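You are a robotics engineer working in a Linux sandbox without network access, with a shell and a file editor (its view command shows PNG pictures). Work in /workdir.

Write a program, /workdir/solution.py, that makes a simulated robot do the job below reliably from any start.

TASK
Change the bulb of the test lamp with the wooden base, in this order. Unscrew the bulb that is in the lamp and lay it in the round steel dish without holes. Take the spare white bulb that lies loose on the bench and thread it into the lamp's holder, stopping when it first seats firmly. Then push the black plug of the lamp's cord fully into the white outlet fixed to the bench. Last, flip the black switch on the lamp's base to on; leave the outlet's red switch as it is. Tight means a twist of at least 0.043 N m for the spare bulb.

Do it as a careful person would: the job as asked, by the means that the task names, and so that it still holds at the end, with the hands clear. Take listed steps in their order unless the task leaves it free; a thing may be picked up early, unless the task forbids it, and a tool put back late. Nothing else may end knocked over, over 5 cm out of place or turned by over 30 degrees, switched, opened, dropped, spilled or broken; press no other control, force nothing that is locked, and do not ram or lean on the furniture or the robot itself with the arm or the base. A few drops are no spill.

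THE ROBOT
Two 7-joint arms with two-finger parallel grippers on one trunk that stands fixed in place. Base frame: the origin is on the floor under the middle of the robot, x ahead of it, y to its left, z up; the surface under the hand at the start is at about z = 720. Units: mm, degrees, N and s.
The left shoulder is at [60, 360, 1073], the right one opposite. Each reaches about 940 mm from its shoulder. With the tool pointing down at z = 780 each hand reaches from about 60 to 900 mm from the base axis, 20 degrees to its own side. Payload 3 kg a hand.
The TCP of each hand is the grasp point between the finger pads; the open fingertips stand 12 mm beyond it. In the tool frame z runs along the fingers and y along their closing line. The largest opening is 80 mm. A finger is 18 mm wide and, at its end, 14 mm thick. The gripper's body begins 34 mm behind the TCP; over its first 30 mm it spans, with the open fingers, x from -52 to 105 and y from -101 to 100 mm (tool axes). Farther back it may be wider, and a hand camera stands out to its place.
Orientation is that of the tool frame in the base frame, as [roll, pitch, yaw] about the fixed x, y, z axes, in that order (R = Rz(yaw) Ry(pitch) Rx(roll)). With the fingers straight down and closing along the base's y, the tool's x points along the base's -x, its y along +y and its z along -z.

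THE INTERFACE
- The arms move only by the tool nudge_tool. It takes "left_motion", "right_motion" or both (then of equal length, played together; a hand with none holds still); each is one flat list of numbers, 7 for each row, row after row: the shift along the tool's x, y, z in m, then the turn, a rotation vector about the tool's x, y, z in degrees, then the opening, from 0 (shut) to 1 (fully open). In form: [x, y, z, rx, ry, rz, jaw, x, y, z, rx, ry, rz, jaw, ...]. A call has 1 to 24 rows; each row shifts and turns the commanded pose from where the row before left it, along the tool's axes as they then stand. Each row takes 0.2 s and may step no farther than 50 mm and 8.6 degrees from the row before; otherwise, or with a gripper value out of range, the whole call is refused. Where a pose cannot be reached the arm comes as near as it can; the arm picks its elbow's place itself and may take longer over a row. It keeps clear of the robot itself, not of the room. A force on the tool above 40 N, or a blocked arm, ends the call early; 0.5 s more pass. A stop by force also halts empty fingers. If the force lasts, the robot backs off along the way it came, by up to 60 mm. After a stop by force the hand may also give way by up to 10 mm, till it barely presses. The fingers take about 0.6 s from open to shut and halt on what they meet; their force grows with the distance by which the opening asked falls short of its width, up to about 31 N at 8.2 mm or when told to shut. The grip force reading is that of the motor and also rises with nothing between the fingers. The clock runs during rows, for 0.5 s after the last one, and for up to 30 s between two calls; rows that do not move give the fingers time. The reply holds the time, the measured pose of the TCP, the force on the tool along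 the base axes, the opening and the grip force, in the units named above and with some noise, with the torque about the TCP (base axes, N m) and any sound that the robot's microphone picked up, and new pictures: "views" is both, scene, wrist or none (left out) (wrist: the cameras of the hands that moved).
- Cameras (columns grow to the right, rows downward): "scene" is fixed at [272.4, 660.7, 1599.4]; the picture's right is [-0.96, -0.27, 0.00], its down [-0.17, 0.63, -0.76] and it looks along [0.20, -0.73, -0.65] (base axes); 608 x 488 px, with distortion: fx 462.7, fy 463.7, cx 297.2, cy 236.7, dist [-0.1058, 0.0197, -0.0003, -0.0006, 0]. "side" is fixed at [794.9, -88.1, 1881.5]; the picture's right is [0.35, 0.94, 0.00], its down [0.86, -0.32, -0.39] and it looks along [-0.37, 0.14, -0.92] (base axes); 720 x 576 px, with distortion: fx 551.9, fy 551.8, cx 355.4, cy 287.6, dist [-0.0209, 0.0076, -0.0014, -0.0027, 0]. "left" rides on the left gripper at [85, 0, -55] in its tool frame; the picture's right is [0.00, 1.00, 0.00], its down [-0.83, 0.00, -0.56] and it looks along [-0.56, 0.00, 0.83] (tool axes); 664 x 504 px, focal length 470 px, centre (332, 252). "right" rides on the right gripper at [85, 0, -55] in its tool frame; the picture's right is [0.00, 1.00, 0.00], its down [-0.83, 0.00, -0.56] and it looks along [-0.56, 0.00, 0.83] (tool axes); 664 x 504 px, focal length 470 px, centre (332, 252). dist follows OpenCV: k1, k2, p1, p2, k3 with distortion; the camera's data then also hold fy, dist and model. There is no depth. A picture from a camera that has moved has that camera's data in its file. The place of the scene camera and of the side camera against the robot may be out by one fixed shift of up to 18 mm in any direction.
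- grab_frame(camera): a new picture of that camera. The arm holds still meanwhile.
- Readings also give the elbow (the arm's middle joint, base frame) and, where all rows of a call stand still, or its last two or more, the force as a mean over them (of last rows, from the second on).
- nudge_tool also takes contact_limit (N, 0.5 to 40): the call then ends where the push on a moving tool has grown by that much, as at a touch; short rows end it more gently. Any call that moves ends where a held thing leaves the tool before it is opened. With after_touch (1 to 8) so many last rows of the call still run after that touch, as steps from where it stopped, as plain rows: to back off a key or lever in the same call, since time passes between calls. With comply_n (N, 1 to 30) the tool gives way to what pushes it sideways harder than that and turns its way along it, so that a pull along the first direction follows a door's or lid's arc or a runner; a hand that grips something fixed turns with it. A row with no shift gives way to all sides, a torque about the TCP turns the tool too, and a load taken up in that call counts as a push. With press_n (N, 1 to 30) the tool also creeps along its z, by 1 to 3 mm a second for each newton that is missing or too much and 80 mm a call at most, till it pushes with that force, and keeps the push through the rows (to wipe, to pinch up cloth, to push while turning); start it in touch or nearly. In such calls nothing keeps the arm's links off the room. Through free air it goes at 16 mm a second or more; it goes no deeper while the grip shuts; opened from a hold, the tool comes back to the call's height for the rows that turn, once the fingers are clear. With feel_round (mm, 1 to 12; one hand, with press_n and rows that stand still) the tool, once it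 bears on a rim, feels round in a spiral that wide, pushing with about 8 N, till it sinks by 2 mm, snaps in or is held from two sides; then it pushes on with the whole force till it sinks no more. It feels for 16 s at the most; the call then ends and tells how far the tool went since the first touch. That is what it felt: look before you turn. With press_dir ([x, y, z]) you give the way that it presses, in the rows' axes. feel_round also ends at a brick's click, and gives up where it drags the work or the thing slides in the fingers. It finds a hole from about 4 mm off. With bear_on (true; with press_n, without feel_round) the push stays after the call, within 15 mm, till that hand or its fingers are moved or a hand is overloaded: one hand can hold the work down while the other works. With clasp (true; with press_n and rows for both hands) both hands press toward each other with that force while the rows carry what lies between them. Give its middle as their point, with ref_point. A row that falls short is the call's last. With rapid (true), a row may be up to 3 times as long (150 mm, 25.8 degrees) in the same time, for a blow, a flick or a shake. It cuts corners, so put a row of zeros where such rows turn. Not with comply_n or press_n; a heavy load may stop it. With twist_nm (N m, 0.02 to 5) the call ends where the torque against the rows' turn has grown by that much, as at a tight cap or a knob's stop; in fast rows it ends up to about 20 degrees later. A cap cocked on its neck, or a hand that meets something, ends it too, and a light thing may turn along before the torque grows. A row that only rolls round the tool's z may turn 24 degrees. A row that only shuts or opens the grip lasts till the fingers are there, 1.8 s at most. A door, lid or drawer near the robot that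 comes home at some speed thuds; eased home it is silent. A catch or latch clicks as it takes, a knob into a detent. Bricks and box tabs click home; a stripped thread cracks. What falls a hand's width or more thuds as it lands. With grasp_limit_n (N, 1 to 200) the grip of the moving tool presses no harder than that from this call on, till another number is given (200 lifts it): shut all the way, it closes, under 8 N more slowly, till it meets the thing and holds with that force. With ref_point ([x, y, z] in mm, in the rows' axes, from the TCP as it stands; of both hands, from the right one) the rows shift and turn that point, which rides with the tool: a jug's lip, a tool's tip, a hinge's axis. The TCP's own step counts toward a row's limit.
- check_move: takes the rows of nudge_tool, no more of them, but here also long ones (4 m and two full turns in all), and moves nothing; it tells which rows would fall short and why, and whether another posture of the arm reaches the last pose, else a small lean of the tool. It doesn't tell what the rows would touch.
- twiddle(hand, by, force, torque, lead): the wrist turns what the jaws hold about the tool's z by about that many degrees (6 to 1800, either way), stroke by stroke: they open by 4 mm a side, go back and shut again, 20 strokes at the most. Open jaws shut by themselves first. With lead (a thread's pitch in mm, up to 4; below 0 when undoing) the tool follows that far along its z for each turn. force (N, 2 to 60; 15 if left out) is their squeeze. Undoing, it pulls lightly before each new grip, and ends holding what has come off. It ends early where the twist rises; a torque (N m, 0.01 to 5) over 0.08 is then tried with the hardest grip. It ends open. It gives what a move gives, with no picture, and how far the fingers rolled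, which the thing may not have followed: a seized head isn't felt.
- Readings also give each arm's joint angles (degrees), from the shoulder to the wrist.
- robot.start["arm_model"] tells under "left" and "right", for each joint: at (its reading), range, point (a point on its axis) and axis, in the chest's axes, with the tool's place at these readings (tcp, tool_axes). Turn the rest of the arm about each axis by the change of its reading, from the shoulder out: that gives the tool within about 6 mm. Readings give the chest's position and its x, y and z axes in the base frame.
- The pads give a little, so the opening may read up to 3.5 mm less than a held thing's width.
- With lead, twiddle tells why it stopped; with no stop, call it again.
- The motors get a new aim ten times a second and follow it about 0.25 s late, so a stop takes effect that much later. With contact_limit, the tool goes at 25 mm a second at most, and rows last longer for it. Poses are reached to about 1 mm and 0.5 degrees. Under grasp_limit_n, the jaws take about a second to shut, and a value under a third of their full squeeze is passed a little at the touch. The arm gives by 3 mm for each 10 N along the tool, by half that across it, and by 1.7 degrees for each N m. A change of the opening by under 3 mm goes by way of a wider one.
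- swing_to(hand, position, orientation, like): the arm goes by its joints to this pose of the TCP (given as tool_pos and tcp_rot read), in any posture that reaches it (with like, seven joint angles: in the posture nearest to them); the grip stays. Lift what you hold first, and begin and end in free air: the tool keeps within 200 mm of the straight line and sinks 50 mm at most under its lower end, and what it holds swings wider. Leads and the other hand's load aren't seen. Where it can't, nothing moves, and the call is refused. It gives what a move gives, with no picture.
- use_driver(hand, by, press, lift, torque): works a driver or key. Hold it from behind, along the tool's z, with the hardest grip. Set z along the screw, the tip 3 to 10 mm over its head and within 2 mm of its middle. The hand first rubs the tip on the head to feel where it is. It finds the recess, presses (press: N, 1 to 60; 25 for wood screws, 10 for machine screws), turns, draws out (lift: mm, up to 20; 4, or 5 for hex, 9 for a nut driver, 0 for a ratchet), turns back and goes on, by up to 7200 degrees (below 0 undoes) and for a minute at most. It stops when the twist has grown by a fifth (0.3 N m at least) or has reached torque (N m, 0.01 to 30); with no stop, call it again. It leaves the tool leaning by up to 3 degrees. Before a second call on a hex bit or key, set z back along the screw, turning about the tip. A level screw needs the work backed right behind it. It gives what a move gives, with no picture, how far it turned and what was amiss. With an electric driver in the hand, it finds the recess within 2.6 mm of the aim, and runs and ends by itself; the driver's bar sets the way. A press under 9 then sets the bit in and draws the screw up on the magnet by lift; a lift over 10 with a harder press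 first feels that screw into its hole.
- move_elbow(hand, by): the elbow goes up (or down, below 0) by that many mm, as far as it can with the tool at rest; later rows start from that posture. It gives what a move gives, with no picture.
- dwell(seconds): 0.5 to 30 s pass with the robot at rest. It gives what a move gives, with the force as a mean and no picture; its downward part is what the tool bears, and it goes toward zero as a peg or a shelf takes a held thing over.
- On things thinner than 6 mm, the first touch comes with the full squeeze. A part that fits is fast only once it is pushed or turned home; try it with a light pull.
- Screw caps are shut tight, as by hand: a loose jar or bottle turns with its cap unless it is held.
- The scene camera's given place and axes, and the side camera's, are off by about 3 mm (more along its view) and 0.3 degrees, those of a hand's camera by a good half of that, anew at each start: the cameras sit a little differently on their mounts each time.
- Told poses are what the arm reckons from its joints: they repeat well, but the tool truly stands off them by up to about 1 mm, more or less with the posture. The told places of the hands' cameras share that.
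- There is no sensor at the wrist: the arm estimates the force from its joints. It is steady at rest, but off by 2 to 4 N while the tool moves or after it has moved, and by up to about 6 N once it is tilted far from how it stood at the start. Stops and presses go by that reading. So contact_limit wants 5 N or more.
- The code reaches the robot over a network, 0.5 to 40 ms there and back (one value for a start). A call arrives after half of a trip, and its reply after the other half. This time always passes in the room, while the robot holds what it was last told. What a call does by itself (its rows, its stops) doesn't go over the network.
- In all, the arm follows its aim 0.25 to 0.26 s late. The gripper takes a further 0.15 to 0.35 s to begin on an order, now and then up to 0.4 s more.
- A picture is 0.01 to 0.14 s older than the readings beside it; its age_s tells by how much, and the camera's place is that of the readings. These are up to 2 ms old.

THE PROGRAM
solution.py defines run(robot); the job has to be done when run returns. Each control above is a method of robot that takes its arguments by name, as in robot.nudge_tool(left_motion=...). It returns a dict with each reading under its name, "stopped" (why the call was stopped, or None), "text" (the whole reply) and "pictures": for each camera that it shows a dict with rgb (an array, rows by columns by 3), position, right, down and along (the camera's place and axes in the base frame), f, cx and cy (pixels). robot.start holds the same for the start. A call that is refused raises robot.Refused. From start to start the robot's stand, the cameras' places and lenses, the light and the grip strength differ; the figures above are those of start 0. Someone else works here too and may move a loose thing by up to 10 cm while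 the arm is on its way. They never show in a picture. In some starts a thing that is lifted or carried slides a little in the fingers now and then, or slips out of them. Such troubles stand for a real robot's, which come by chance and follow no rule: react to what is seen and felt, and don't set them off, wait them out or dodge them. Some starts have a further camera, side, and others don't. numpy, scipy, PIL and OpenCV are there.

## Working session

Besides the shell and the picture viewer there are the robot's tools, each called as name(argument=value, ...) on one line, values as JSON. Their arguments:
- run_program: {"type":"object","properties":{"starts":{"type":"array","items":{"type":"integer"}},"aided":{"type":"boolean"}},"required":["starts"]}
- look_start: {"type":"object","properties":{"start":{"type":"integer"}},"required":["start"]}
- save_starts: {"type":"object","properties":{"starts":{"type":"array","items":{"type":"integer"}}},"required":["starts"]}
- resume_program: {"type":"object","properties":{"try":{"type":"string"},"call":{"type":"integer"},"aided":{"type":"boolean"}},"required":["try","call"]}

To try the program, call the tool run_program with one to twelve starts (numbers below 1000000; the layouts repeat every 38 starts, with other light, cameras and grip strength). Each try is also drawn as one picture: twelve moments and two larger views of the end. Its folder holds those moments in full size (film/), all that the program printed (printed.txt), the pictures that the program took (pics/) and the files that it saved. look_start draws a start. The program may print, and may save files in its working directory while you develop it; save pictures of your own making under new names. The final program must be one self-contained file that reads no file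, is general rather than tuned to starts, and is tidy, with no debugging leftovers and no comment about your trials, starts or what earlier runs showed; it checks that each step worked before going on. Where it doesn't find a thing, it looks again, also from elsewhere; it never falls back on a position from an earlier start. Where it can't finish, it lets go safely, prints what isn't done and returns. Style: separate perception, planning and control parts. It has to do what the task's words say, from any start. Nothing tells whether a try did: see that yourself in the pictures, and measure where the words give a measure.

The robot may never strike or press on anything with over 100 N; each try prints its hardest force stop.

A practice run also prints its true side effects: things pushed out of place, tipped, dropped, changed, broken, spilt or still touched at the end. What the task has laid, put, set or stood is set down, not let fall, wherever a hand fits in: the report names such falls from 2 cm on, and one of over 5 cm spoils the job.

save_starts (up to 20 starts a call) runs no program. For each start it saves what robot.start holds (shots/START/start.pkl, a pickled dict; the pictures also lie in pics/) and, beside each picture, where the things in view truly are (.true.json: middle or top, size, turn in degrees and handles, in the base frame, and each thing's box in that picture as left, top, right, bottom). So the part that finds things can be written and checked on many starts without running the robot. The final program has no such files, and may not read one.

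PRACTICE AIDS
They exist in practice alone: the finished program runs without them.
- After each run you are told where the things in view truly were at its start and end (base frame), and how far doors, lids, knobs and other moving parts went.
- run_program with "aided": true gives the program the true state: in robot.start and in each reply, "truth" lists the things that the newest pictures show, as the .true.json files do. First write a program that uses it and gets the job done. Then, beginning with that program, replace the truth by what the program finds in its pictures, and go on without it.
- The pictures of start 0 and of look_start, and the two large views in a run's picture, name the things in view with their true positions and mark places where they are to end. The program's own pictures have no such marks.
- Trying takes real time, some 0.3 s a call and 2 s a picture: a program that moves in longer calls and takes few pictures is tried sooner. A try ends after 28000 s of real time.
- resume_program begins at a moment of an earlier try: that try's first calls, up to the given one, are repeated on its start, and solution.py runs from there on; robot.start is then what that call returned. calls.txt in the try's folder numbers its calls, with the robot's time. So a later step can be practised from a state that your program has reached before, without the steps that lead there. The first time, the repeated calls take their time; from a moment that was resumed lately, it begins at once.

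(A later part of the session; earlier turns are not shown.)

View /tmp/m0.png

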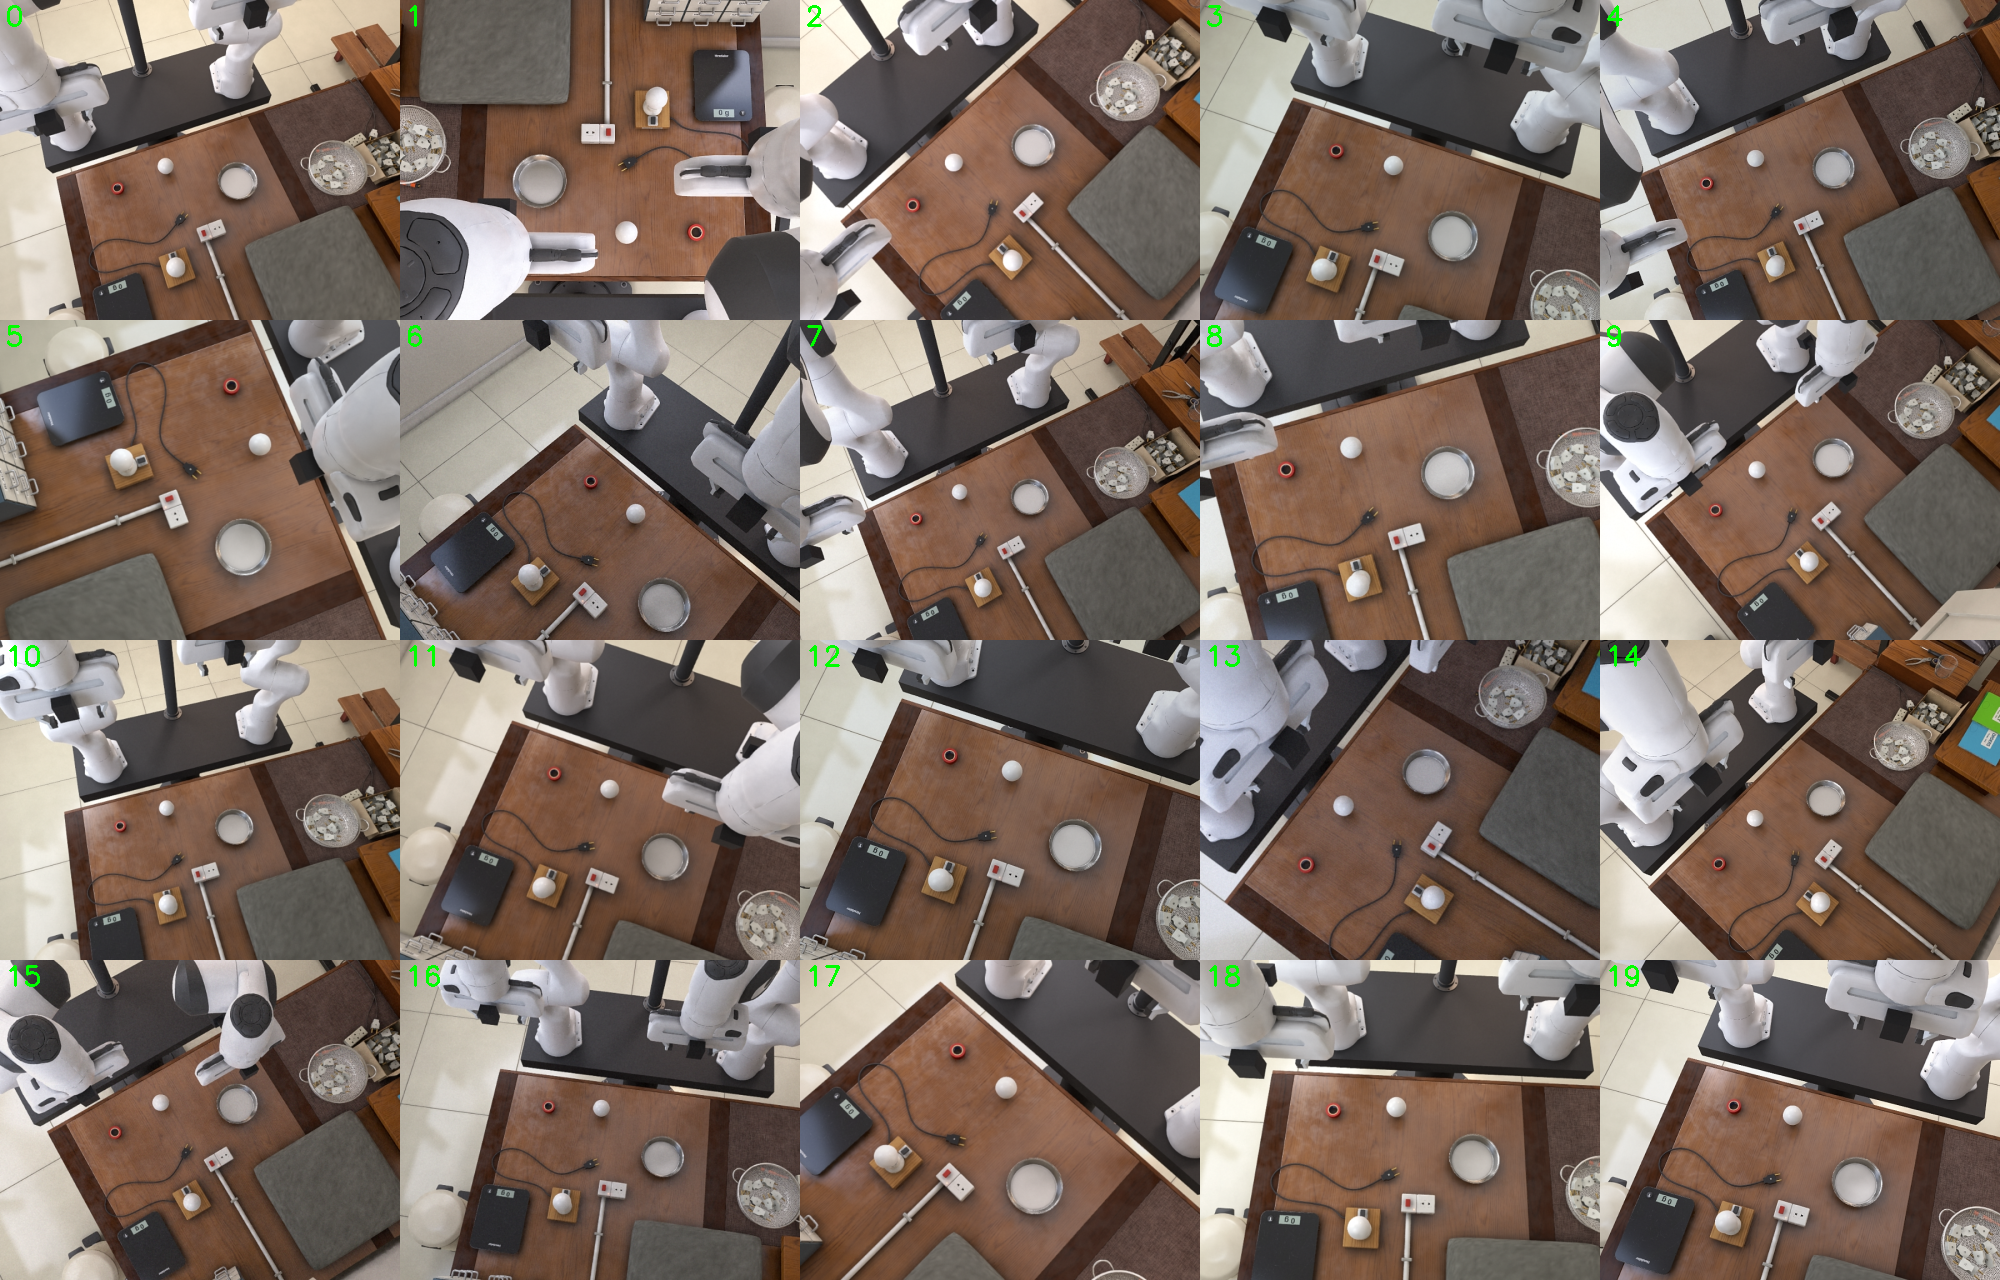

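View /tmp/m1.png

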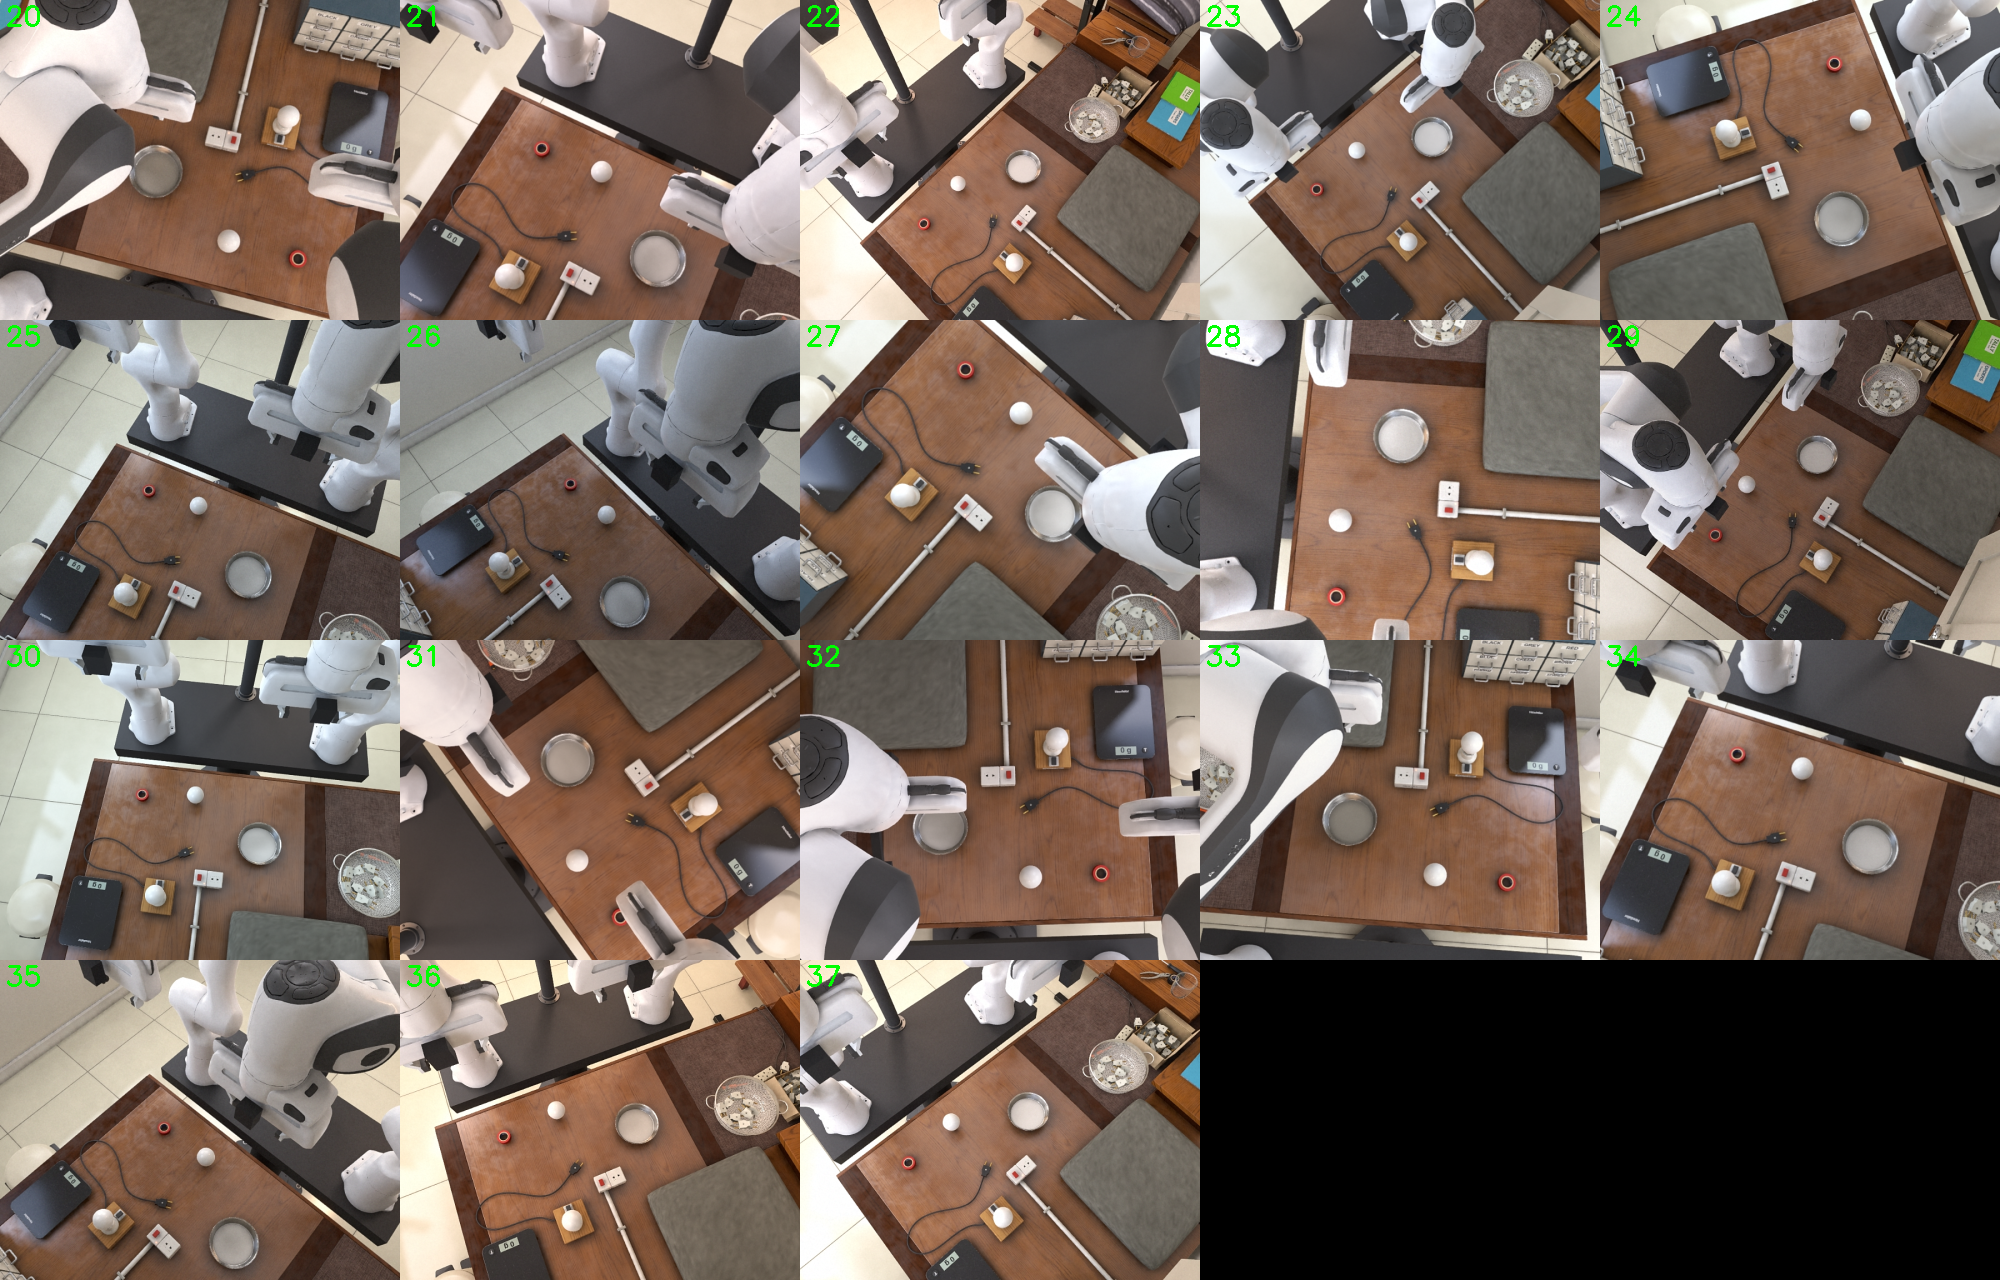

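```bash
cd /workdir; cat > /tmp/s.py <<'E'
import pickle, json, glob, numpy as np, cv2
def proj(p,P):
    R=np.array([p['right'],p['down'],p['along']]); q=R@(np.array(P)-p['position'])
    K=np.array([[p['f'],0,p['cx']],[0,p.get('fy',p['f']),p['cy']],[0,0,1]])
    return cv2.projectPoints(q[None],np.zeros(3),np.zeros(3),K,np.array(p.get('dist',np.zeros(5)),float))[0][0,0]
ims=[]
for s in range(38):
    d=pickle.load(open(f'shots/{s}/start.pkl','rb'))
    T={}
    for f in glob.glob(f'shots/{s}/pics/*.true.json'):
        for t in json.load(open(f))['things']: T[t['name']]=t
    dy=T['test lamp']['centre'][1]+130
    p=d['pictures']['scene']
    u=proj(p,[350,-50+dy,750])
    im=cv2.getRectSubPix(p['rgb'],(70,70),tuple(map(float,u)))
    im=cv2.resize(im,(210,210),interpolation=cv2.INTER_CUBIC)[...,::-1].copy()
    cv2.putText(im,str(s),(5,25),0,0.7,(0,255,0),2)
    ims.append(im)
    print(s,p['position'],p['rgb'].shape,p['f'],d['pictures']['right']['rgb'].shape,d['pictures']['right']['f'],d['pictures']['left']['f'], d['right_tool_pos'],d['left_tool_pos'], d['right_tcp_rot'])
a=ims
while len(a)<40: a.append(a[0]*0)
cv2.imwrite(f'/tmp/m0.png',np.vstack([np.hstack(a[i*8:i*8+8]) for i in range(5)]))
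E
python3 /tmp/s.py
```

```text
0 [ 272.4  660.7 1599.4] (488, 608, 3) 462.7 (504, 664, 3) 470.5 470.5 [429.4, -225.9, 1367.9] [380.6, 151.9, 1425.2] [180.0, -0.1, 180.0]
1 [  64.4 -704.6 1514.9] (488, 608, 3) 457.7 (504, 664, 3) 470.5 470.5 [411.2, -257.5, 1430.1] [334.6, 30.8, 1440.7] [-180.0, 0.0, 180.0]
2 [ 687.5  482.2 1724.6] (488, 608, 3) 416.3 (504, 664, 3) 470.5 470.5 [488.3, -351.3, 1412.6] [332.3, 45.0, 1438.3] [179.9, 0.0, 179.9]
3 [ 619.   772.1 1544. ] (488, 608, 3) 410.9 (504, 664, 3) 470.5 470.5 [365.8, -186.5, 1443.1] [316.8, 108.8, 1450.7] [-180.0, 0.0, 180.0]
4 [ 938.3 1221.  1900.7] (488, 608, 3) 604.9 (504, 664, 3) 470.5 470.5 [530.5, -366.1, 1378.9] [329.6, 62.9, 1453.0] [180.0, 0.0, 180.0]
5 [ 224.2  598.7 1610. ] (488, 608, 3) 511.1 (504, 664, 3) 470.5 470.5 [453.7, -240.8, 1411.6] [406.7, 55.6, 1369.9] [180.0, 0.0, 180.0]
6 [ 120.1 -581.1 1586.1] (488, 608, 3) 482.4 (504, 664, 3) 470.5 470.5 [439.0, -206.0, 1420.7] [449.8, 182.4, 1397.8] [180.0, 0.0, -180.0]
7 [ 214.7  487.4 1606.5] (488, 608, 3) 496.4 (504, 664, 3) 470.5 470.5 [503.0, -432.6, 1349.4] [330.4, 60.7, 1412.1] [180.0, 0.0, 180.0]
8 [ 793.3 -552.4 1722.5] (488, 608, 3) 382.7 (504, 664, 3) 470.5 470.5 [420.6, -241.7, 1417.0] [330.5, 62.6, 1442.6] [-180.0, 0.0, 180.0]
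9 [ 136.1 -676.7 1490.1] (488, 608, 3) 502.2 (504, 664, 3) 470.5 470.5 [451.2, -252.3, 1428.4] [467.0, 132.3, 1351.3] [-180.0, -0.1, -180.0]
10 [ 620.1  722.7 2017.3] (488, 608, 3) 604.9 (504, 664, 3) 470.5 470.5 [398.7, -275.6, 1433.4] [333.1, 44.5, 1418.4] [180.0, 0.1, -179.9]
11 [ 838.7 -583.1 1673.1] (488, 608, 3) 414.9 (504, 664, 3) 470.5 470.5 [381.8, -299.4, 1421.2] [472.5, 110.7, 1373.0] [180.0, 0.0, 179.9]
12 [  367.2 -1406.7  1878.3] (488, 608, 3) 604.9 (504, 664, 3) 470.5 470.5 [427.8, -228.9, 1376.2] [315.8, 114.7, 1445.4] [-180.0, -0.1, -180.0]
13 [ 141.6 -728.9 1542.2] (488, 608, 3) 502.6 (504, 664, 3) 470.5 470.5 [414.2, -253.1, 1436.7] [478.0, 83.4, 1349.8] [-180.0, 0.0, -180.0]
14 [ 430.9  941.5 1782.6] (488, 608, 3) 604.9 (504, 664, 3) 470.5 470.5 [430.4, -224.3, 1372.2] [401.1, 86.5, 1377.0] [-180.0, 0.0, 180.0]
15 [ 812.8 -404.9 1788.5] (488, 608, 3) 453.7 (504, 664, 3) 470.5 470.5 [371.4, -175.2, 1448.8] [466.5, 133.9, 1353.6] [180.0, 0.0, -180.0]
16 [  -4.  -649.  1561.9] (488, 608, 3) 529.5 (504, 664, 3) 470.5 470.5 [410.4, -366.2, 1434.8] [407.0, 53.1, 1395.3] [179.9, 0.0, -180.0]
17 [ 169.7  540.1 1646.6] (488, 608, 3) 481.8 (504, 664, 3) 470.5 470.5 [470.2, -275.2, 1387.7] [327.9, 72.9, 1443.1] [180.0, 0.0, -180.0]
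18 [ 177.6 -751.9 1516.5] (488, 608, 3) 474.0 (504, 664, 3) 470.5 470.5 [501.1, -323.1, 1387.4] [399.9, 93.8, 1408.5] [-179.9, 0.0, -179.9]
19 [ 221.9 -725.2 1528.2] (488, 608, 3) 485.7 (504, 664, 3) 470.5 470.5 [426.0, -231.9, 1429.4] [403.5, 78.9, 1407.1] [179.9, 0.0, -179.9]
20 [ 248.   659.7 1525. ] (488, 608, 3) 539.0 (504, 664, 3) 470.5 470.5 [400.4, -274.5, 1440.6] [479.0, 75.9, 1326.1] [-180.0, 0.0, -180.0]
21 [ 400.9  649.8 1519. ] (488, 608, 3) 496.6 (504, 664, 3) 470.5 470.5 [425.0, -299.7, 1388.3] [512.0, 164.2, 1354.1] [180.0, 0.0, 180.0]
22 [ 177.4  497.3 1624.9] (488, 608, 3) 507.7 (504, 664, 3) 470.5 470.5 [362.7, -322.8, 1391.4] [333.1, 43.9, 1414.5] [180.0, 0.0, -180.0]
23 [ 821.5 -501.2 1754. ] (488, 608, 3) 440.1 (504, 664, 3) 470.5 470.5 [402.9, -270.8, 1447.4] [475.8, 94.5, 1364.3] [180.0, 0.0, 179.9]
24 [ 629.9 -666.  1729. ] (488, 608, 3) 452.6 (504, 664, 3) 470.5 470.5 [389.3, -290.0, 1452.1] [408.4, 42.5, 1368.2] [180.0, -0.1, 179.9]
25 [ 609.7 -647.8 1726.5] (488, 608, 3) 439.3 (504, 664, 3) 470.5 470.5 [388.3, -290.5, 1454.3] [393.4, 117.1, 1396.8] [-180.0, 0.0, 180.0]
26 [ 173.6  434.2 1620.9] (488, 608, 3) 409.2 (504, 664, 3) 470.5 470.5 [418.7, -371.4, 1369.2] [405.5, 67.0, 1366.5] [-180.0, 0.0, 180.0]
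27 [ 249.   563.8 1611.7] (488, 608, 3) 415.6 (504, 664, 3) 470.5 470.5 [411.2, -257.9, 1379.2] [473.2, 105.9, 1364.1] [179.9, 0.1, 179.9]
28 [ 112.4 -681.2 1549.1] (488, 608, 3) 604.9 (504, 664, 3) 470.5 470.5 [490.9, -369.3, 1378.3] [402.1, 80.1, 1386.6] [-180.0, 0.0, 180.0]
29 [ 874.4  294.7 1752.2] (488, 608, 3) 473.3 (504, 664, 3) 470.5 470.5 [478.0, -311.5, 1417.3] [479.7, 67.7, 1326.4] [180.0, 0.0, 180.0]
30 [ 151.7  516.3 1661.4] (488, 608, 3) 566.5 (504, 664, 3) 470.5 470.5 [397.2, -278.5, 1447.6] [404.1, 73.5, 1391.2] [-180.0, 0.0, 180.0]
31 [  93.9 -681.8 1494.5] (488, 608, 3) 477.9 (504, 664, 3) 470.5 470.5 [424.2, -235.7, 1425.8] [390.7, 125.8, 1405.5] [180.0, -0.1, -179.9]
32 [  190.3 -1106.6  1648.3] (488, 608, 3) 604.9 (504, 664, 3) 470.5 470.5 [441.5, -300.1, 1416.6] [479.6, 72.7, 1354.1] [180.0, 0.0, 180.0]
33 [  19.1 1115.7 2109.8] (488, 608, 3) 604.9 (504, 664, 3) 470.5 470.5 [388.1, -291.5, 1441.9] [467.3, 129.5, 1357.1] [180.0, 0.0, 179.9]
34 [ 645.8  629.4 1538.4] (488, 608, 3) 448.9 (504, 664, 3) 470.5 470.5 [490.4, -308.8, 1361.9] [335.8, 18.4, 1405.7] [180.0, 0.0, 180.0]
35 [  63.7 -648.8 1517.7] (488, 608, 3) 519.3 (504, 664, 3) 470.5 470.5 [398.7, -276.5, 1419.6] [405.3, 59.9, 1357.4] [180.0, 0.0, -180.0]
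36 [  88.7  807.5 1777.2] (488, 608, 3) 567.0 (504, 664, 3) 470.5 470.5 [435.8, -293.6, 1376.8] [409.8, 24.3, 1367.6] [-180.0, -0.1, 180.0]
37 [ 126.7  630.5 1503.2] (488, 608, 3) 469.2 (504, 664, 3) 470.5 470.5 [399.1, -275.6, 1446.3] [465.7, 135.9, 1377.8] [-180.0, 0.0, 180.0]
```

View /tmp/m0.png

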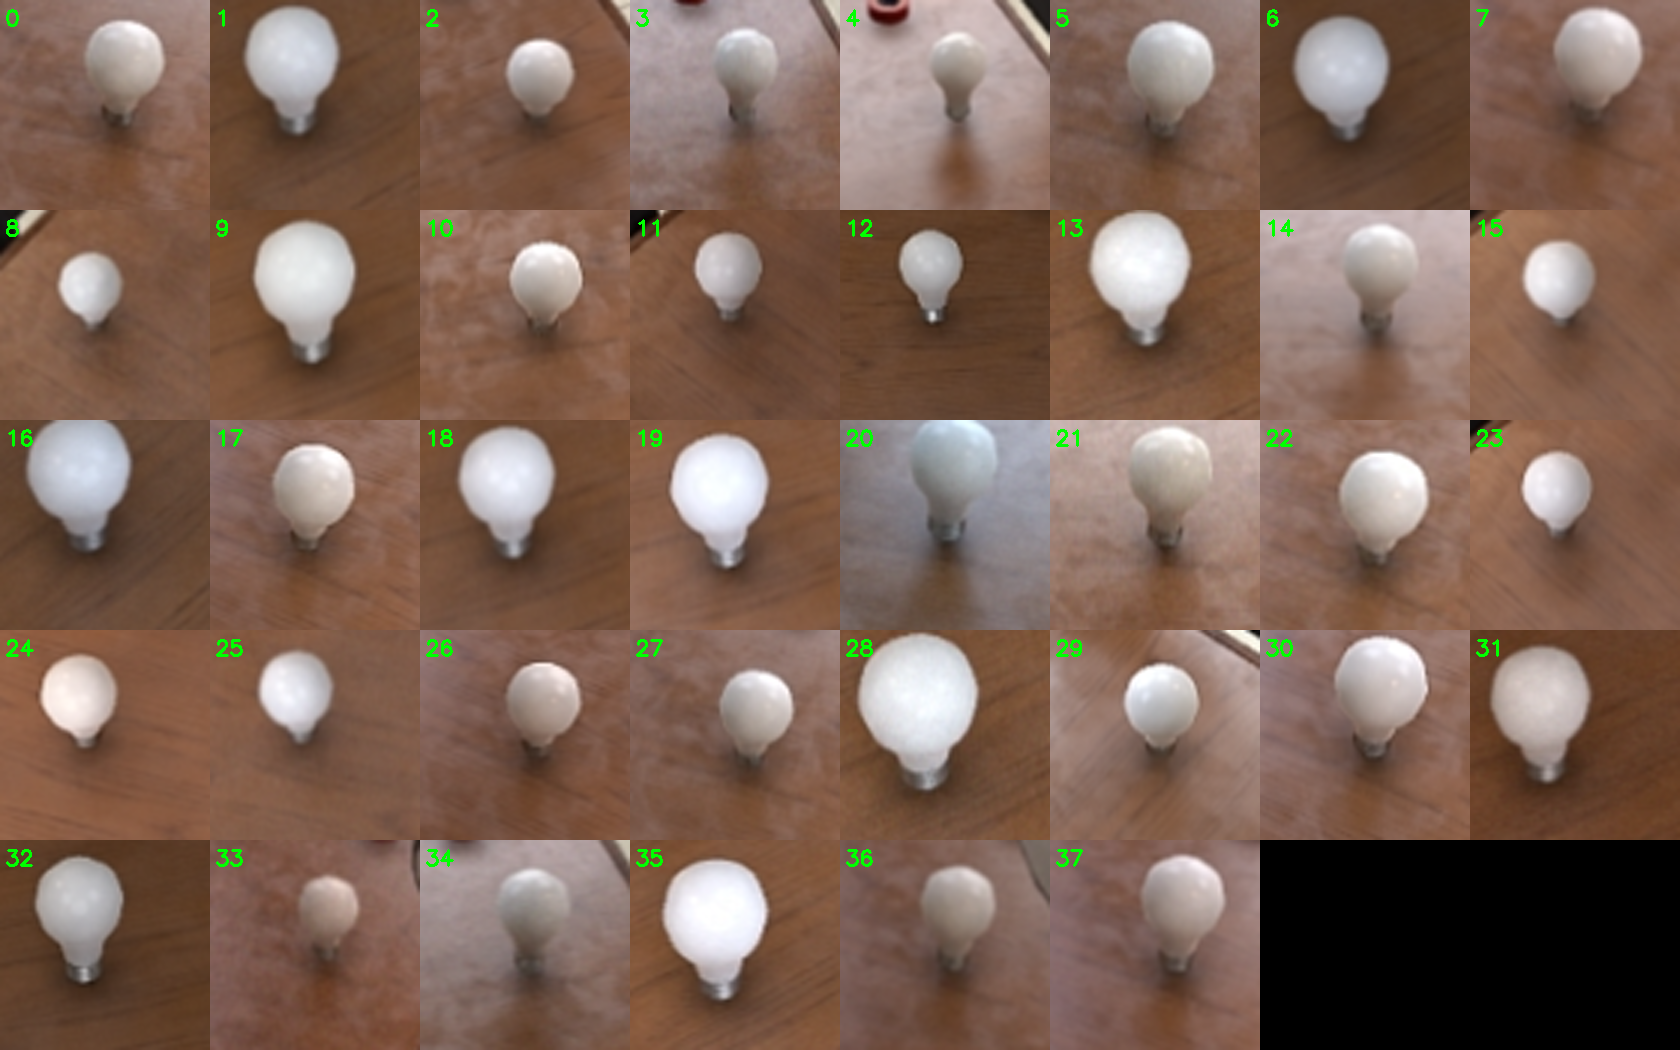

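```bash
mkdir -p /workdir/dev; cd /workdir; cat > dev/lib0.py <<'E'
import numpy as np, cv2, pickle
from scipy.spatial.transform import Rotation as Rot
DOWN=np.diag([-1.,1.,-1.])
def Rz(a): return Rot.from_euler('z',a,degrees=True).as_matrix()
def Ry(a): return Rot.from_euler('y',a,degrees=True).as_matrix()
def Rx(a): return Rot.from_euler('x',a,degrees=True).as_matrix()
def ori(yaw=0,pitch=0,roll=0): return Rz(yaw)@DOWN@Ry(pitch)@Rx(roll)
CAMP=np.array([85.,0,-55]); CAMA=np.array([-0.5625,0,0.8268])
class Arm:
    def __init__(s,robot,h):
        s.r=robot; s.h=h; s.last=robot.start; s.jaw=robot.start[h+'_finger_gap']/80
    @property
    def p(s): return np.array(s.last[s.h+'_tool_pos'],float)
    @property
    def R(s): return Rot.from_euler('xyz',s.last[s.h+'_tcp_rot'],degrees=True).as_matrix()
    def show(s,tag=''):
        l=s.last;h=s.h
        extra=[x for x in l['text'].split('\n') if not x.startswith(('left_','right_','chest','clock'))]
        print(tag,h,'t',l['clock'],'p',l[h+'_tool_pos'],'r',l[h+'_tcp_rot'],'F',l[h+'_ft_force'],'T',l[h+'_torque'],'gap',l[h+'_finger_gap'],l[h+'_grip_force'],'q',l[h+'_joint angles'],'stop',l['stopped'],extra)
    def rows(s,rows,**k):
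        s.last=s.r.nudge_tool(**{s.h+'_motion':[float(x) for r in rows for x in r]},**k); return s.last
    def move(s,p,R=None,jaw=None,step=40,turn=8,**k):
        if jaw is not None: s.jaw=jaw
        p=np.array(p,float); p0,R0=s.p,s.R
        if R is None: R=R0
        rv=Rot.from_matrix(R0.T@R).as_rotvec(degrees=True)
        n=int(max(1,np.ceil(np.linalg.norm(p-p0)/step),np.ceil(np.linalg.norm(rv)/turn)))
        rows=[]
        for i in range(n):
            Ri=R0@Rot.from_rotvec(rv*i/n,degrees=True).as_matrix()
            rows.append([*(Ri.T@(p-p0)/n/1000),*(rv/n),s.jaw])
        for i in range(0,n,24):
            s.rows(rows[i:i+24],**k)
            if s.last['stopped']: break
        s.show('move err %s %.1f'%(np.round(s.p-p,1),np.degrees(Rot.from_matrix(s.R.T@R).magnitude())))
        return s.last
    def grip(s,jaw,n=1,**k):
        s.jaw=jaw; s.rows([[0]*6+[jaw]]*n,**k); s.show('grip')
    def call(s,name,**k):
        s.last=getattr(s.r,name)(**k); s.show(name); return s.last
    def look(s,target,dist,R,name=None):
        p=np.array(target)-R@(CAMA*dist+CAMP)
        s.move(p,R); return s.snap(name)
    def snap(s,name=None,cam=None):
        r=s.r.grab_frame(camera=cam or s.h)
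        if name: pickle.dump(r,open(name+'.pkl','wb'))
        return r
E
cat dev/lib0.py > solution.py; cat >> solution.py <<'E'
def run(robot):
    a=Arm(robot,'right'); b=Arm(robot,'left')
    b.move([400,330,1300],ori(0))
    r=a.look([520,-60,720],620,ori(0,34.2),'over')
    print({k:v for k,v in r.items() if k!='pictures'})
    a.look([535,-59,727],170,ori(0,34.2),'plug_top')
    a.look([535,-59,727],170,ori(30,0),'plug_obl')
    a.look([620,40,750],170,ori(0,34.2),'out_top')
    a.look([620,40,750],170,ori(0,0),'out_obl')
    a.move([560,0,950],ori(0))
    a.look([690,-130,780],230,ori(0,-20),'lamp_obl')
    a.look([680,-130,780],260,ori(0,20),'lamp_top')
    a.look([680,-130,780],260,ori(60,-15),'lamp_side')
    a.move([500,-100,1000],ori(0))
    a.look([350,-50,780],260,ori(0,34.2),'spare_top')
    a.look([350,-50,770],260,ori(90,-20),'spare_side')
    a.move([400,-100,1000],ori(45))
    a.look([480,190,730],260,ori(45,15),'dish')
    a.move([500,-100,1000],ori(0))
    b.look([480,-100,1060],400,ori(-90,-50),'hand')
    a.move([500,-100,1000],ori(-90))
    b.snap('hand2')
E
```

```text
(no output)
```

run_program(starts=[0], aided=true)

```text
start 0: the program ran to its end; ended at 42 s after 31 calls; force stops 0; side effects: none; picture: runs/003_start0/film.png
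truly, at the start (base frame, mm): test lamp middle [695.0, -130.0, 751.0], turned -90.0 degrees; lamp bulb middle [700.0, -130.0, 812.0], turned -90.0 degrees; parts dish top [480.0, 190.0, 734.0], turned -90.0 degrees; black lamp plug middle [535.0, -59.0, 727.0], turned -150.0 degrees; bench outlet middle [907.0, 19.0, 927.0], turned -90.0 degrees; lamp switch middle [656.0, -130.0, 755.0], turned to -12.0 degrees (shut -12.0, open 12.0)
truly, at the end (base frame, mm): test lamp middle [695.0, -130.0, 751.0], turned -90.0 degrees; lamp bulb middle [700.0, -130.0, 812.0], turned -90.0 degrees; parts dish top [480.0, 190.0, 734.0], turned -90.0 degrees; black lamp plug middle [535.0, -59.0, 727.0], turned -150.0 degrees; bench outlet middle [907.0, 19.0, 927.0], turned -90.0 degrees; lamp switch middle [656.0, -130.0, 755.0], turned to -12.0 degrees (shut -12.0, open 12.0); spare bulb middle [340.0, -50.0, 769.0], turned -90.0 degrees; outlet switch middle [621.0, -2.0, 759.0], turned to 12.0 degrees (shut -12.0, open 12.0); lamp cord middle [583.0, -276.0, 723.0]; insulating tape roll middle [340.0, -250.0, 729.0], turned -90.0 degrees; steel parts dish middle [480.0, 190.0, 741.0], turned -90.0 degrees; kitchen scale tare button middle [684.0, -395.0, 739.0], slid to -0.0 (shut 0.0, open 2.0)
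truly, parts that move: lamp switch turns from -12 (shut) to 12 (open) degrees: -12 at the start, -12 to -12 on the way, -12 at the end; outlet switch turns from -12 (shut) to 12 (open) degrees: 12 at the start, 12 to 12 on the way, 12 at the end; kitchen scale tare button slides from 0 (shut) to 2 (open) mm: -0 at the start, -0 to -0 on the way, -0 at the end; blue-plug drawer slides from 0 (shut) to 117 (open) mm: 0 at the start, 0 to 0 on the way, 0 at the end; black-plug drawer slides from 0 (shut) to 117 (open) mm: 0 at the start, 0 to 0 on the way, 0 at the end; grey-plug drawer slides from 0 (shut) to 117 (open) mm: 0 at the start, 0 to 0 on the way, 0 at the end; green-plug drawer slides from 0 (shut) to 117 (open) mm: 0 at the start, 0 to 0 on the way, 0 at the end; passed-goods drawer slides from 0 (shut) to 117 (open) mm: 0 at the start, 0 to 0 on the way, 0 at the end
["right joints allow a turn about the tool's z of: [110.0, -250.0]"]
move err [-0.4 -0.   0.7] 0.5 right t 20.2 p [629.3, -217.1, 919.4] r [-179.5, 14.9, -119.9] F [0.7, 1.2, -1.7] T [-0.04, -0.06, -0.28] gap 80.0 0.1 q [-2.8, 15.5, 15.8, 126.7, 13.7, 28.7, -59.4] stop None ["right joints allow a turn about the tool's z of: [190.0, -200.0]"]
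move err [0.9 0.7 0.9] 0.3 right t 22.7 p [500.9, -99.3, 1000.9] r [179.9, -0.2, 179.8] F [1.4, -0.1, 0.2] T [0.09, -0.01, -0.11] gap 80.0 0.0 q [14.6, -1.1, 15.9, 130.8, 0.6, 50.4, 30.3] stop None ["right joints allow a turn about the tool's z of: [80.0, -230.0]"]
move err [-0.1  0.2 -0.1] 0.3 right t 24.2 p [389.2, -49.8, 946.6] r [-179.9, -34.4, -179.9] F [0.6, 0.2, 2.3] T [0.15, -0.23, -0.01] gap 80.0 0.1 q [17.0, 10.4, 19.2, 124.5, 16.8, 75.0, 27.9] stop None ["right joints allow a turn about the tool's z of: [90.0, -240.0]"]
move err [-0.3 -0.4 -0.5] 0.4 right t 27.4 p [349.7, -162.7, 898.9] r [-179.7, 20.1, -90.2] F [0.5, -1.0, -0.4] T [0.21, -0.14, -0.2] gap 80.0 0.1 q [31.6, -15.7, 3.2, 167.9, 48.9, 23.0, -99.7] stop None ["right joints allow a turn about the tool's z of: [230.0, -180.0]"]
move err [0.4 0.2 0.1] 0.3 right t 29.4 p [400.4, -99.8, 1000.1] r [-180.0, -0.3, -135.0] F [0.0, -0.3, -0.6] T [0.13, -0.06, -0.16] gap 80.0 0.1 q [8.8, -16.8, 28.5, 146.0, 10.4, 49.6, -15.5] stop None ["right joints allow a turn about the tool's z of: [170.0, -200.0]"]
move err [-0.6  0.9  0.9] 0.3 right t 31.6 p [466.8, 178.3, 901.3] r [179.7, -15.0, -135.1] F [1.6, -1.1, 0.4] T [0.28, 0.14, -0.22] gap 80.0 0.1 q [30.8, 45.9, 29.8, 79.1, -18.5, 75.4, 17.7] stop None ["right joints allow a turn about the tool's z of: [110.0, -240.0]"]
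move err [0.5 0.2 0.1] 0.3 right t 34.0 p [500.5, -99.8, 1000.1] r [179.9, 0.2, -179.8] F [2.8, -1.6, 0.5] T [0.29, 0.04, -0.07] gap 80.0 0.1 q [7.2, -1.3, 23.3, 131.3, 0.6, 49.7, 29.9] stop None ["right joints allow a turn about the tool's z of: [80.0, -230.0]"]
move err [ 0.3 -0.1 -0.1] 0.1 left t 37.1 p [480.3, 201.1, 1129.9] r [179.9, 49.9, 89.9] F [1.5, 0.9, -1.3] T [-0.32, -0.08, -0.18] gap 80.0 0.0 q [57.5, -33.9, -46.9, 142.8, 30.9, 52.9, -94.0] stop None ["left joints allow a turn about the tool's z of: [170.0, -220.0]"]
move err [1.  0.4 0.5] 0.4 right t 41.8 p [501.0, -99.6, 1000.5] r [-180.0, 0.3, 89.8] F [0.8, -1.8, -0.4] T [0.18, -0.1, 0.07] gap 80.0 0.1 q [-62.0, -39.5, 85.5, 127.8, 44.5, 64.3, 89.2] stop None ["right joints allow a turn about the tool's z of: [40.0, -320.0]"]
```

```bash
cd /workdir; ls -R runs/003_start0 | head -80; cut -c1-900 runs/003_start0/printed.txt | head -12; cat runs/003_start0/calls.txt | cut -c1-200 | head -8
cat > dev/mont.py <<'E'
import sys, cv2, numpy as np, pickle, os
out=sys.argv[1]; cols=int(sys.argv[2]); sc=float(sys.argv[3]); ims=[]
for f in sys.argv[4:]:
    if f.endswith('.pkl'):
        d=pickle.load(open(f,'rb')); im=list(d['pictures'].values())[0]['rgb'][...,::-1].copy()
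    else: im=cv2.imread(f)
    im=cv2.resize(im,(int(664*sc),int(504*sc)),interpolation=cv2.INTER_AREA if sc<1 else cv2.INTER_CUBIC)
    cv2.putText(im,'/'.join(f.split('/')[-3:]).replace('pics/','').replace('runs/',''),(4,14),0,0.45,(0,255,0),1); ims.append(im)
while len(ims)%cols: ims.append(ims[0]*0)
cv2.imwrite(out,np.vstack([np.hstack(ims[i:i+cols]) for i in range(0,len(ims),cols)]))
E
cd runs/003_start0; python3 ../../dev/mont.py /tmp/a.png 3 1 over.pkl plug_top.pkl plug_obl.pkl out_top.pkl out_obl.pkl lamp_obl.pkl;  python3 ../../dev/mont.py /tmp/b.png 3 0.9 lamp_top.pkl lamp_side.pkl spare_top.pkl spare_side.pkl dish.pkl hand.pkl hand2.pkl
```

```text
runs/003_start0:
calls.txt
dish.pkl
film
film.png
hand.pkl
hand2.pkl
lamp_obl.pkl
lamp_side.pkl
lamp_top.pkl
out_obl.pkl
out_top.pkl
over.pkl
pics
plug_obl.pkl
plug_top.pkl
printed.txt
solution.py
spare_side.pkl
spare_top.pkl

runs/003_start0/film:
00_0s.png
01_8s.png
02_8s.png
03_13s.png
04_20s.png
05_20s.png
06_27s.png
07_27s.png
08_34s.png
09_42s.png
10_42s.png
11_42s.png

runs/003_start0/pics:
000_left.json
000_left.png
000_right.json
000_right.png
000_scene.json
000_scene.png
000_side.json
000_side.png
003_right.json
003_right.png
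006_right.json
006_right.png
008_right.json
008_right.png
010_right.json
010_right.png
013_right.json
013_right.png
016_right.json
016_right.png
018_right.json
018_right.png
021_right.json
021_right.png
024_right.json
024_right.png
027_right.json
027_right.png
030_right.json
030_right.png
034_left.json
034_left.png
037_left.json
037_left.png
move err [-0.2  0.8  0. ] 0.2 left t 1.9 p [399.8, 330.8, 1300.0] r [-179.8, 0.1, 180.0] F [-0.1, -0.4, -1.5] T [0.14, -0.01, -0.06] gap 80.0 0.0 q [9.9, -35.9, -3.2, 118.7, -1.7, 97.1, 7.1] stop None ["left joints allow a turn about the tool's z of: [320.0, -220.0]"]
move err [-0.4  0.7 -0.9] 0.2 right t 4.2 p [558.7, -59.3, 1245.8] r [-179.9, -34.1, 179.8] F [1.0, -0.4, 1.4] T [0.11, -0.22, -0.06] gap 80.0 0.1 q [18.6, 42.5, 15.7, 28.9, 11.0, 138.3, 39.7] stop None ["right joints allow a turn about the tool's z of: [0.0, 0.0]"]
{'stopped': None, 'text': 'taken', 'taken': '', 'truth': [{'name': 'test lamp', 'centre': [695.0, -130.0, 751.0], 'size': [100.0, 110.0, 62.0], 'yaw': -90.0, 'tilt': 0, 'foot_top_z': [720.0, 782.0]}, {'name': 'lamp bulb', 'centre': [700.0, -130.0, 812.0], 'size': [60.0, 57.0, 99.0], 'yaw': -90.0, 'tilt': 0, 'foot_top_z': [762.0, 861.0]}, {'name': 'parts dish', 'top': [480.0, 190.0, 734.0], 'size': [94.0, 94.0], 'yaw': -90.0}, {'name': 'black lamp plug', 'centre': [535.0, -59.0, 727.0], 'size': [29.0, 15.0, 54.0], 'yaw': -150.0, 'tilt': 90, 'foot_top_z': [720.0, 735.0]}, {'name': 'bench outlet', 'centre': [907.0, 19.0, 927.0], 'size': [114.0, 626.0, 418.0], 'yaw': -90.0, 'tilt': 0, 'foot_top_z': [718.0, 1136.0]}, {'name': 'lamp switch', 'centre': [656.0, -130.0, 755.0], 'moves': 'turns', 'axis': [0.0, 1.0, 0.0], 'pivot': [657.0, -130.0, 752.0], 'now': -12.0, 'shut_open': [-12.0, 12.0]}]}
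move err [-0.   0.   0.5] 0.1 right t 7.5 p [574.3, -59.0, 804.2] r [-179.9, -34.2, 179.9] F [1.3, -1.1, 1.3] T [0.25, -0.12, -0.11] gap 80.0 0.1 q [18.7, 47.8, 9.0, 86.1, 8.1, 77.6, 22.8] stop None ["right joints allow a turn about the tool's z of: [110.0, -260.0]"]
move err [0.  0.4 0.9] 0.3 right t 9.3 p [525.8, -63.9, 813.5] r [179.9, 0.1, -149.7] F [0.2, -1.1, -0.6] T [0.17, -0.06, -0.2] gap 80.0 0.1 q [23.0, 26.1, 8.8, 126.4, -8.1, 27.9, 7.7] stop None ["right joints allow a turn about the tool's z of: [160.0, -250.0]"]
move err [-13.2 -10.1  -1.6] 4.1 right t 11.4 p [646.1, 29.9, 825.1] r [179.3, -31.1, -177.0] F [0.2, -0.1, 1.7] T [0.14, -0.29, -0.19] gap 80.0 0.0 q [26.4, 76.6, 9.5, 29.3, 5.6, 101.7, 27.9] stop None ['right hand out of reach, approached as far as the arm can: row 6 (row 6: the arm is stretched; short by 17.0 mm and 4.0 degrees)', "right joints allow a turn about the tool's z of: [90.0, -240.0]"]
move err [ 0.2 -1.1 -0.4] 0.4 right t 13.2 p [609.6, 38.9, 835.2] r [179.6, -0.1, -180.0] F [-0.3, 0.2, 0.4] T [0.06, -0.13, -0.08] gap 80.0 0.1 q [33.4, 39.9, 2.8, 96.5, -2.0, 43.5, 37.0] stop None ["right joints allow a turn about the tool's z of: [110.0, -270.0]"]
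move err [-0.2  1.3 -0.4] 0.4 right t 14.5 p [559.8, 1.3, 949.6] r [179.9, 0.4, -179.9] F [0.9, 1.2, -0.4] T [-0.08, -0.06, -0.19] gap 80.0 0.1 q [32.7, 19.3, 3.4, 111.4, -1.7, 48.9, 36.9] stop None ["right joints allow a turn about the tool's z of: [90.0, -280.0]"]
move err [-0.2 -1.1  0.6] 0.4 right t 16.0 p [601.9, -131.1, 892.4] r [-179.9, 19.6, -179.8] F [1.9, 0.3, -1.1] T [-0.07, 0.13, -0.27] gap 80.0 0.0 q [31.0, 17.7, -8.8, 131.0, -20.4, 14.3, 41.8] stop None ["right joints allow a turn about the tool's z of: [140.0, -280.0]"]
move err [-0.3  0.2  0.2] 0.2 right t 17.8 p [676.9, -129.8, 951.5] r [179.9, -19.9, -179.9] F [0.9, 0.4, 1.2] T [0.07, -0.14, 0.06] gap 80.0 0.1 q [16.2, 38.3, 3.3, 78.0, 4.4, 82.6, 17.7] stop None ["right joints allow a turn about the tool's z of: [110.0, -250.0]"]
move err [-0.4 -0.   0.7] 0.5 right t 20.2 p [629.3, -217.1, 919.4] r [-179.5, 14.9, -119.9] F [0.7, 1.2, -1.7] T [-0.04, -0.06, -0.28] gap 80.0 0.1 q [-2.8, 15.5, 15.8, 126.7, 13.7, 28.7, -59.4] stop None ["right joints allow a turn about the tool's z of: [190.0, -200.0]"]
move err [0.9 0.7 0.9] 0.3 right t 22.7 p [500.9, -99.3, 1000.9] r [179.9, -0.2, 179.8] F [1.4, -0.1, 0.2] T [0.09, -0.01, -0.11] gap 80.0 0.0 q [14.6, -1.1, 15.9, 130.8, 0.6, 50.4, 30.3] stop None ["right joints allow a turn about the tool's z of: [80.0, -230.0]"]
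1 1.9 s nudge_tool
2 4.2 s nudge_tool
3 4.2 s grab_frame
4 7.5 s nudge_tool
5 7.5 s grab_frame
6 9.3 s nudge_tool
7 9.3 s grab_frame
8 11.4 s nudge_tool
```

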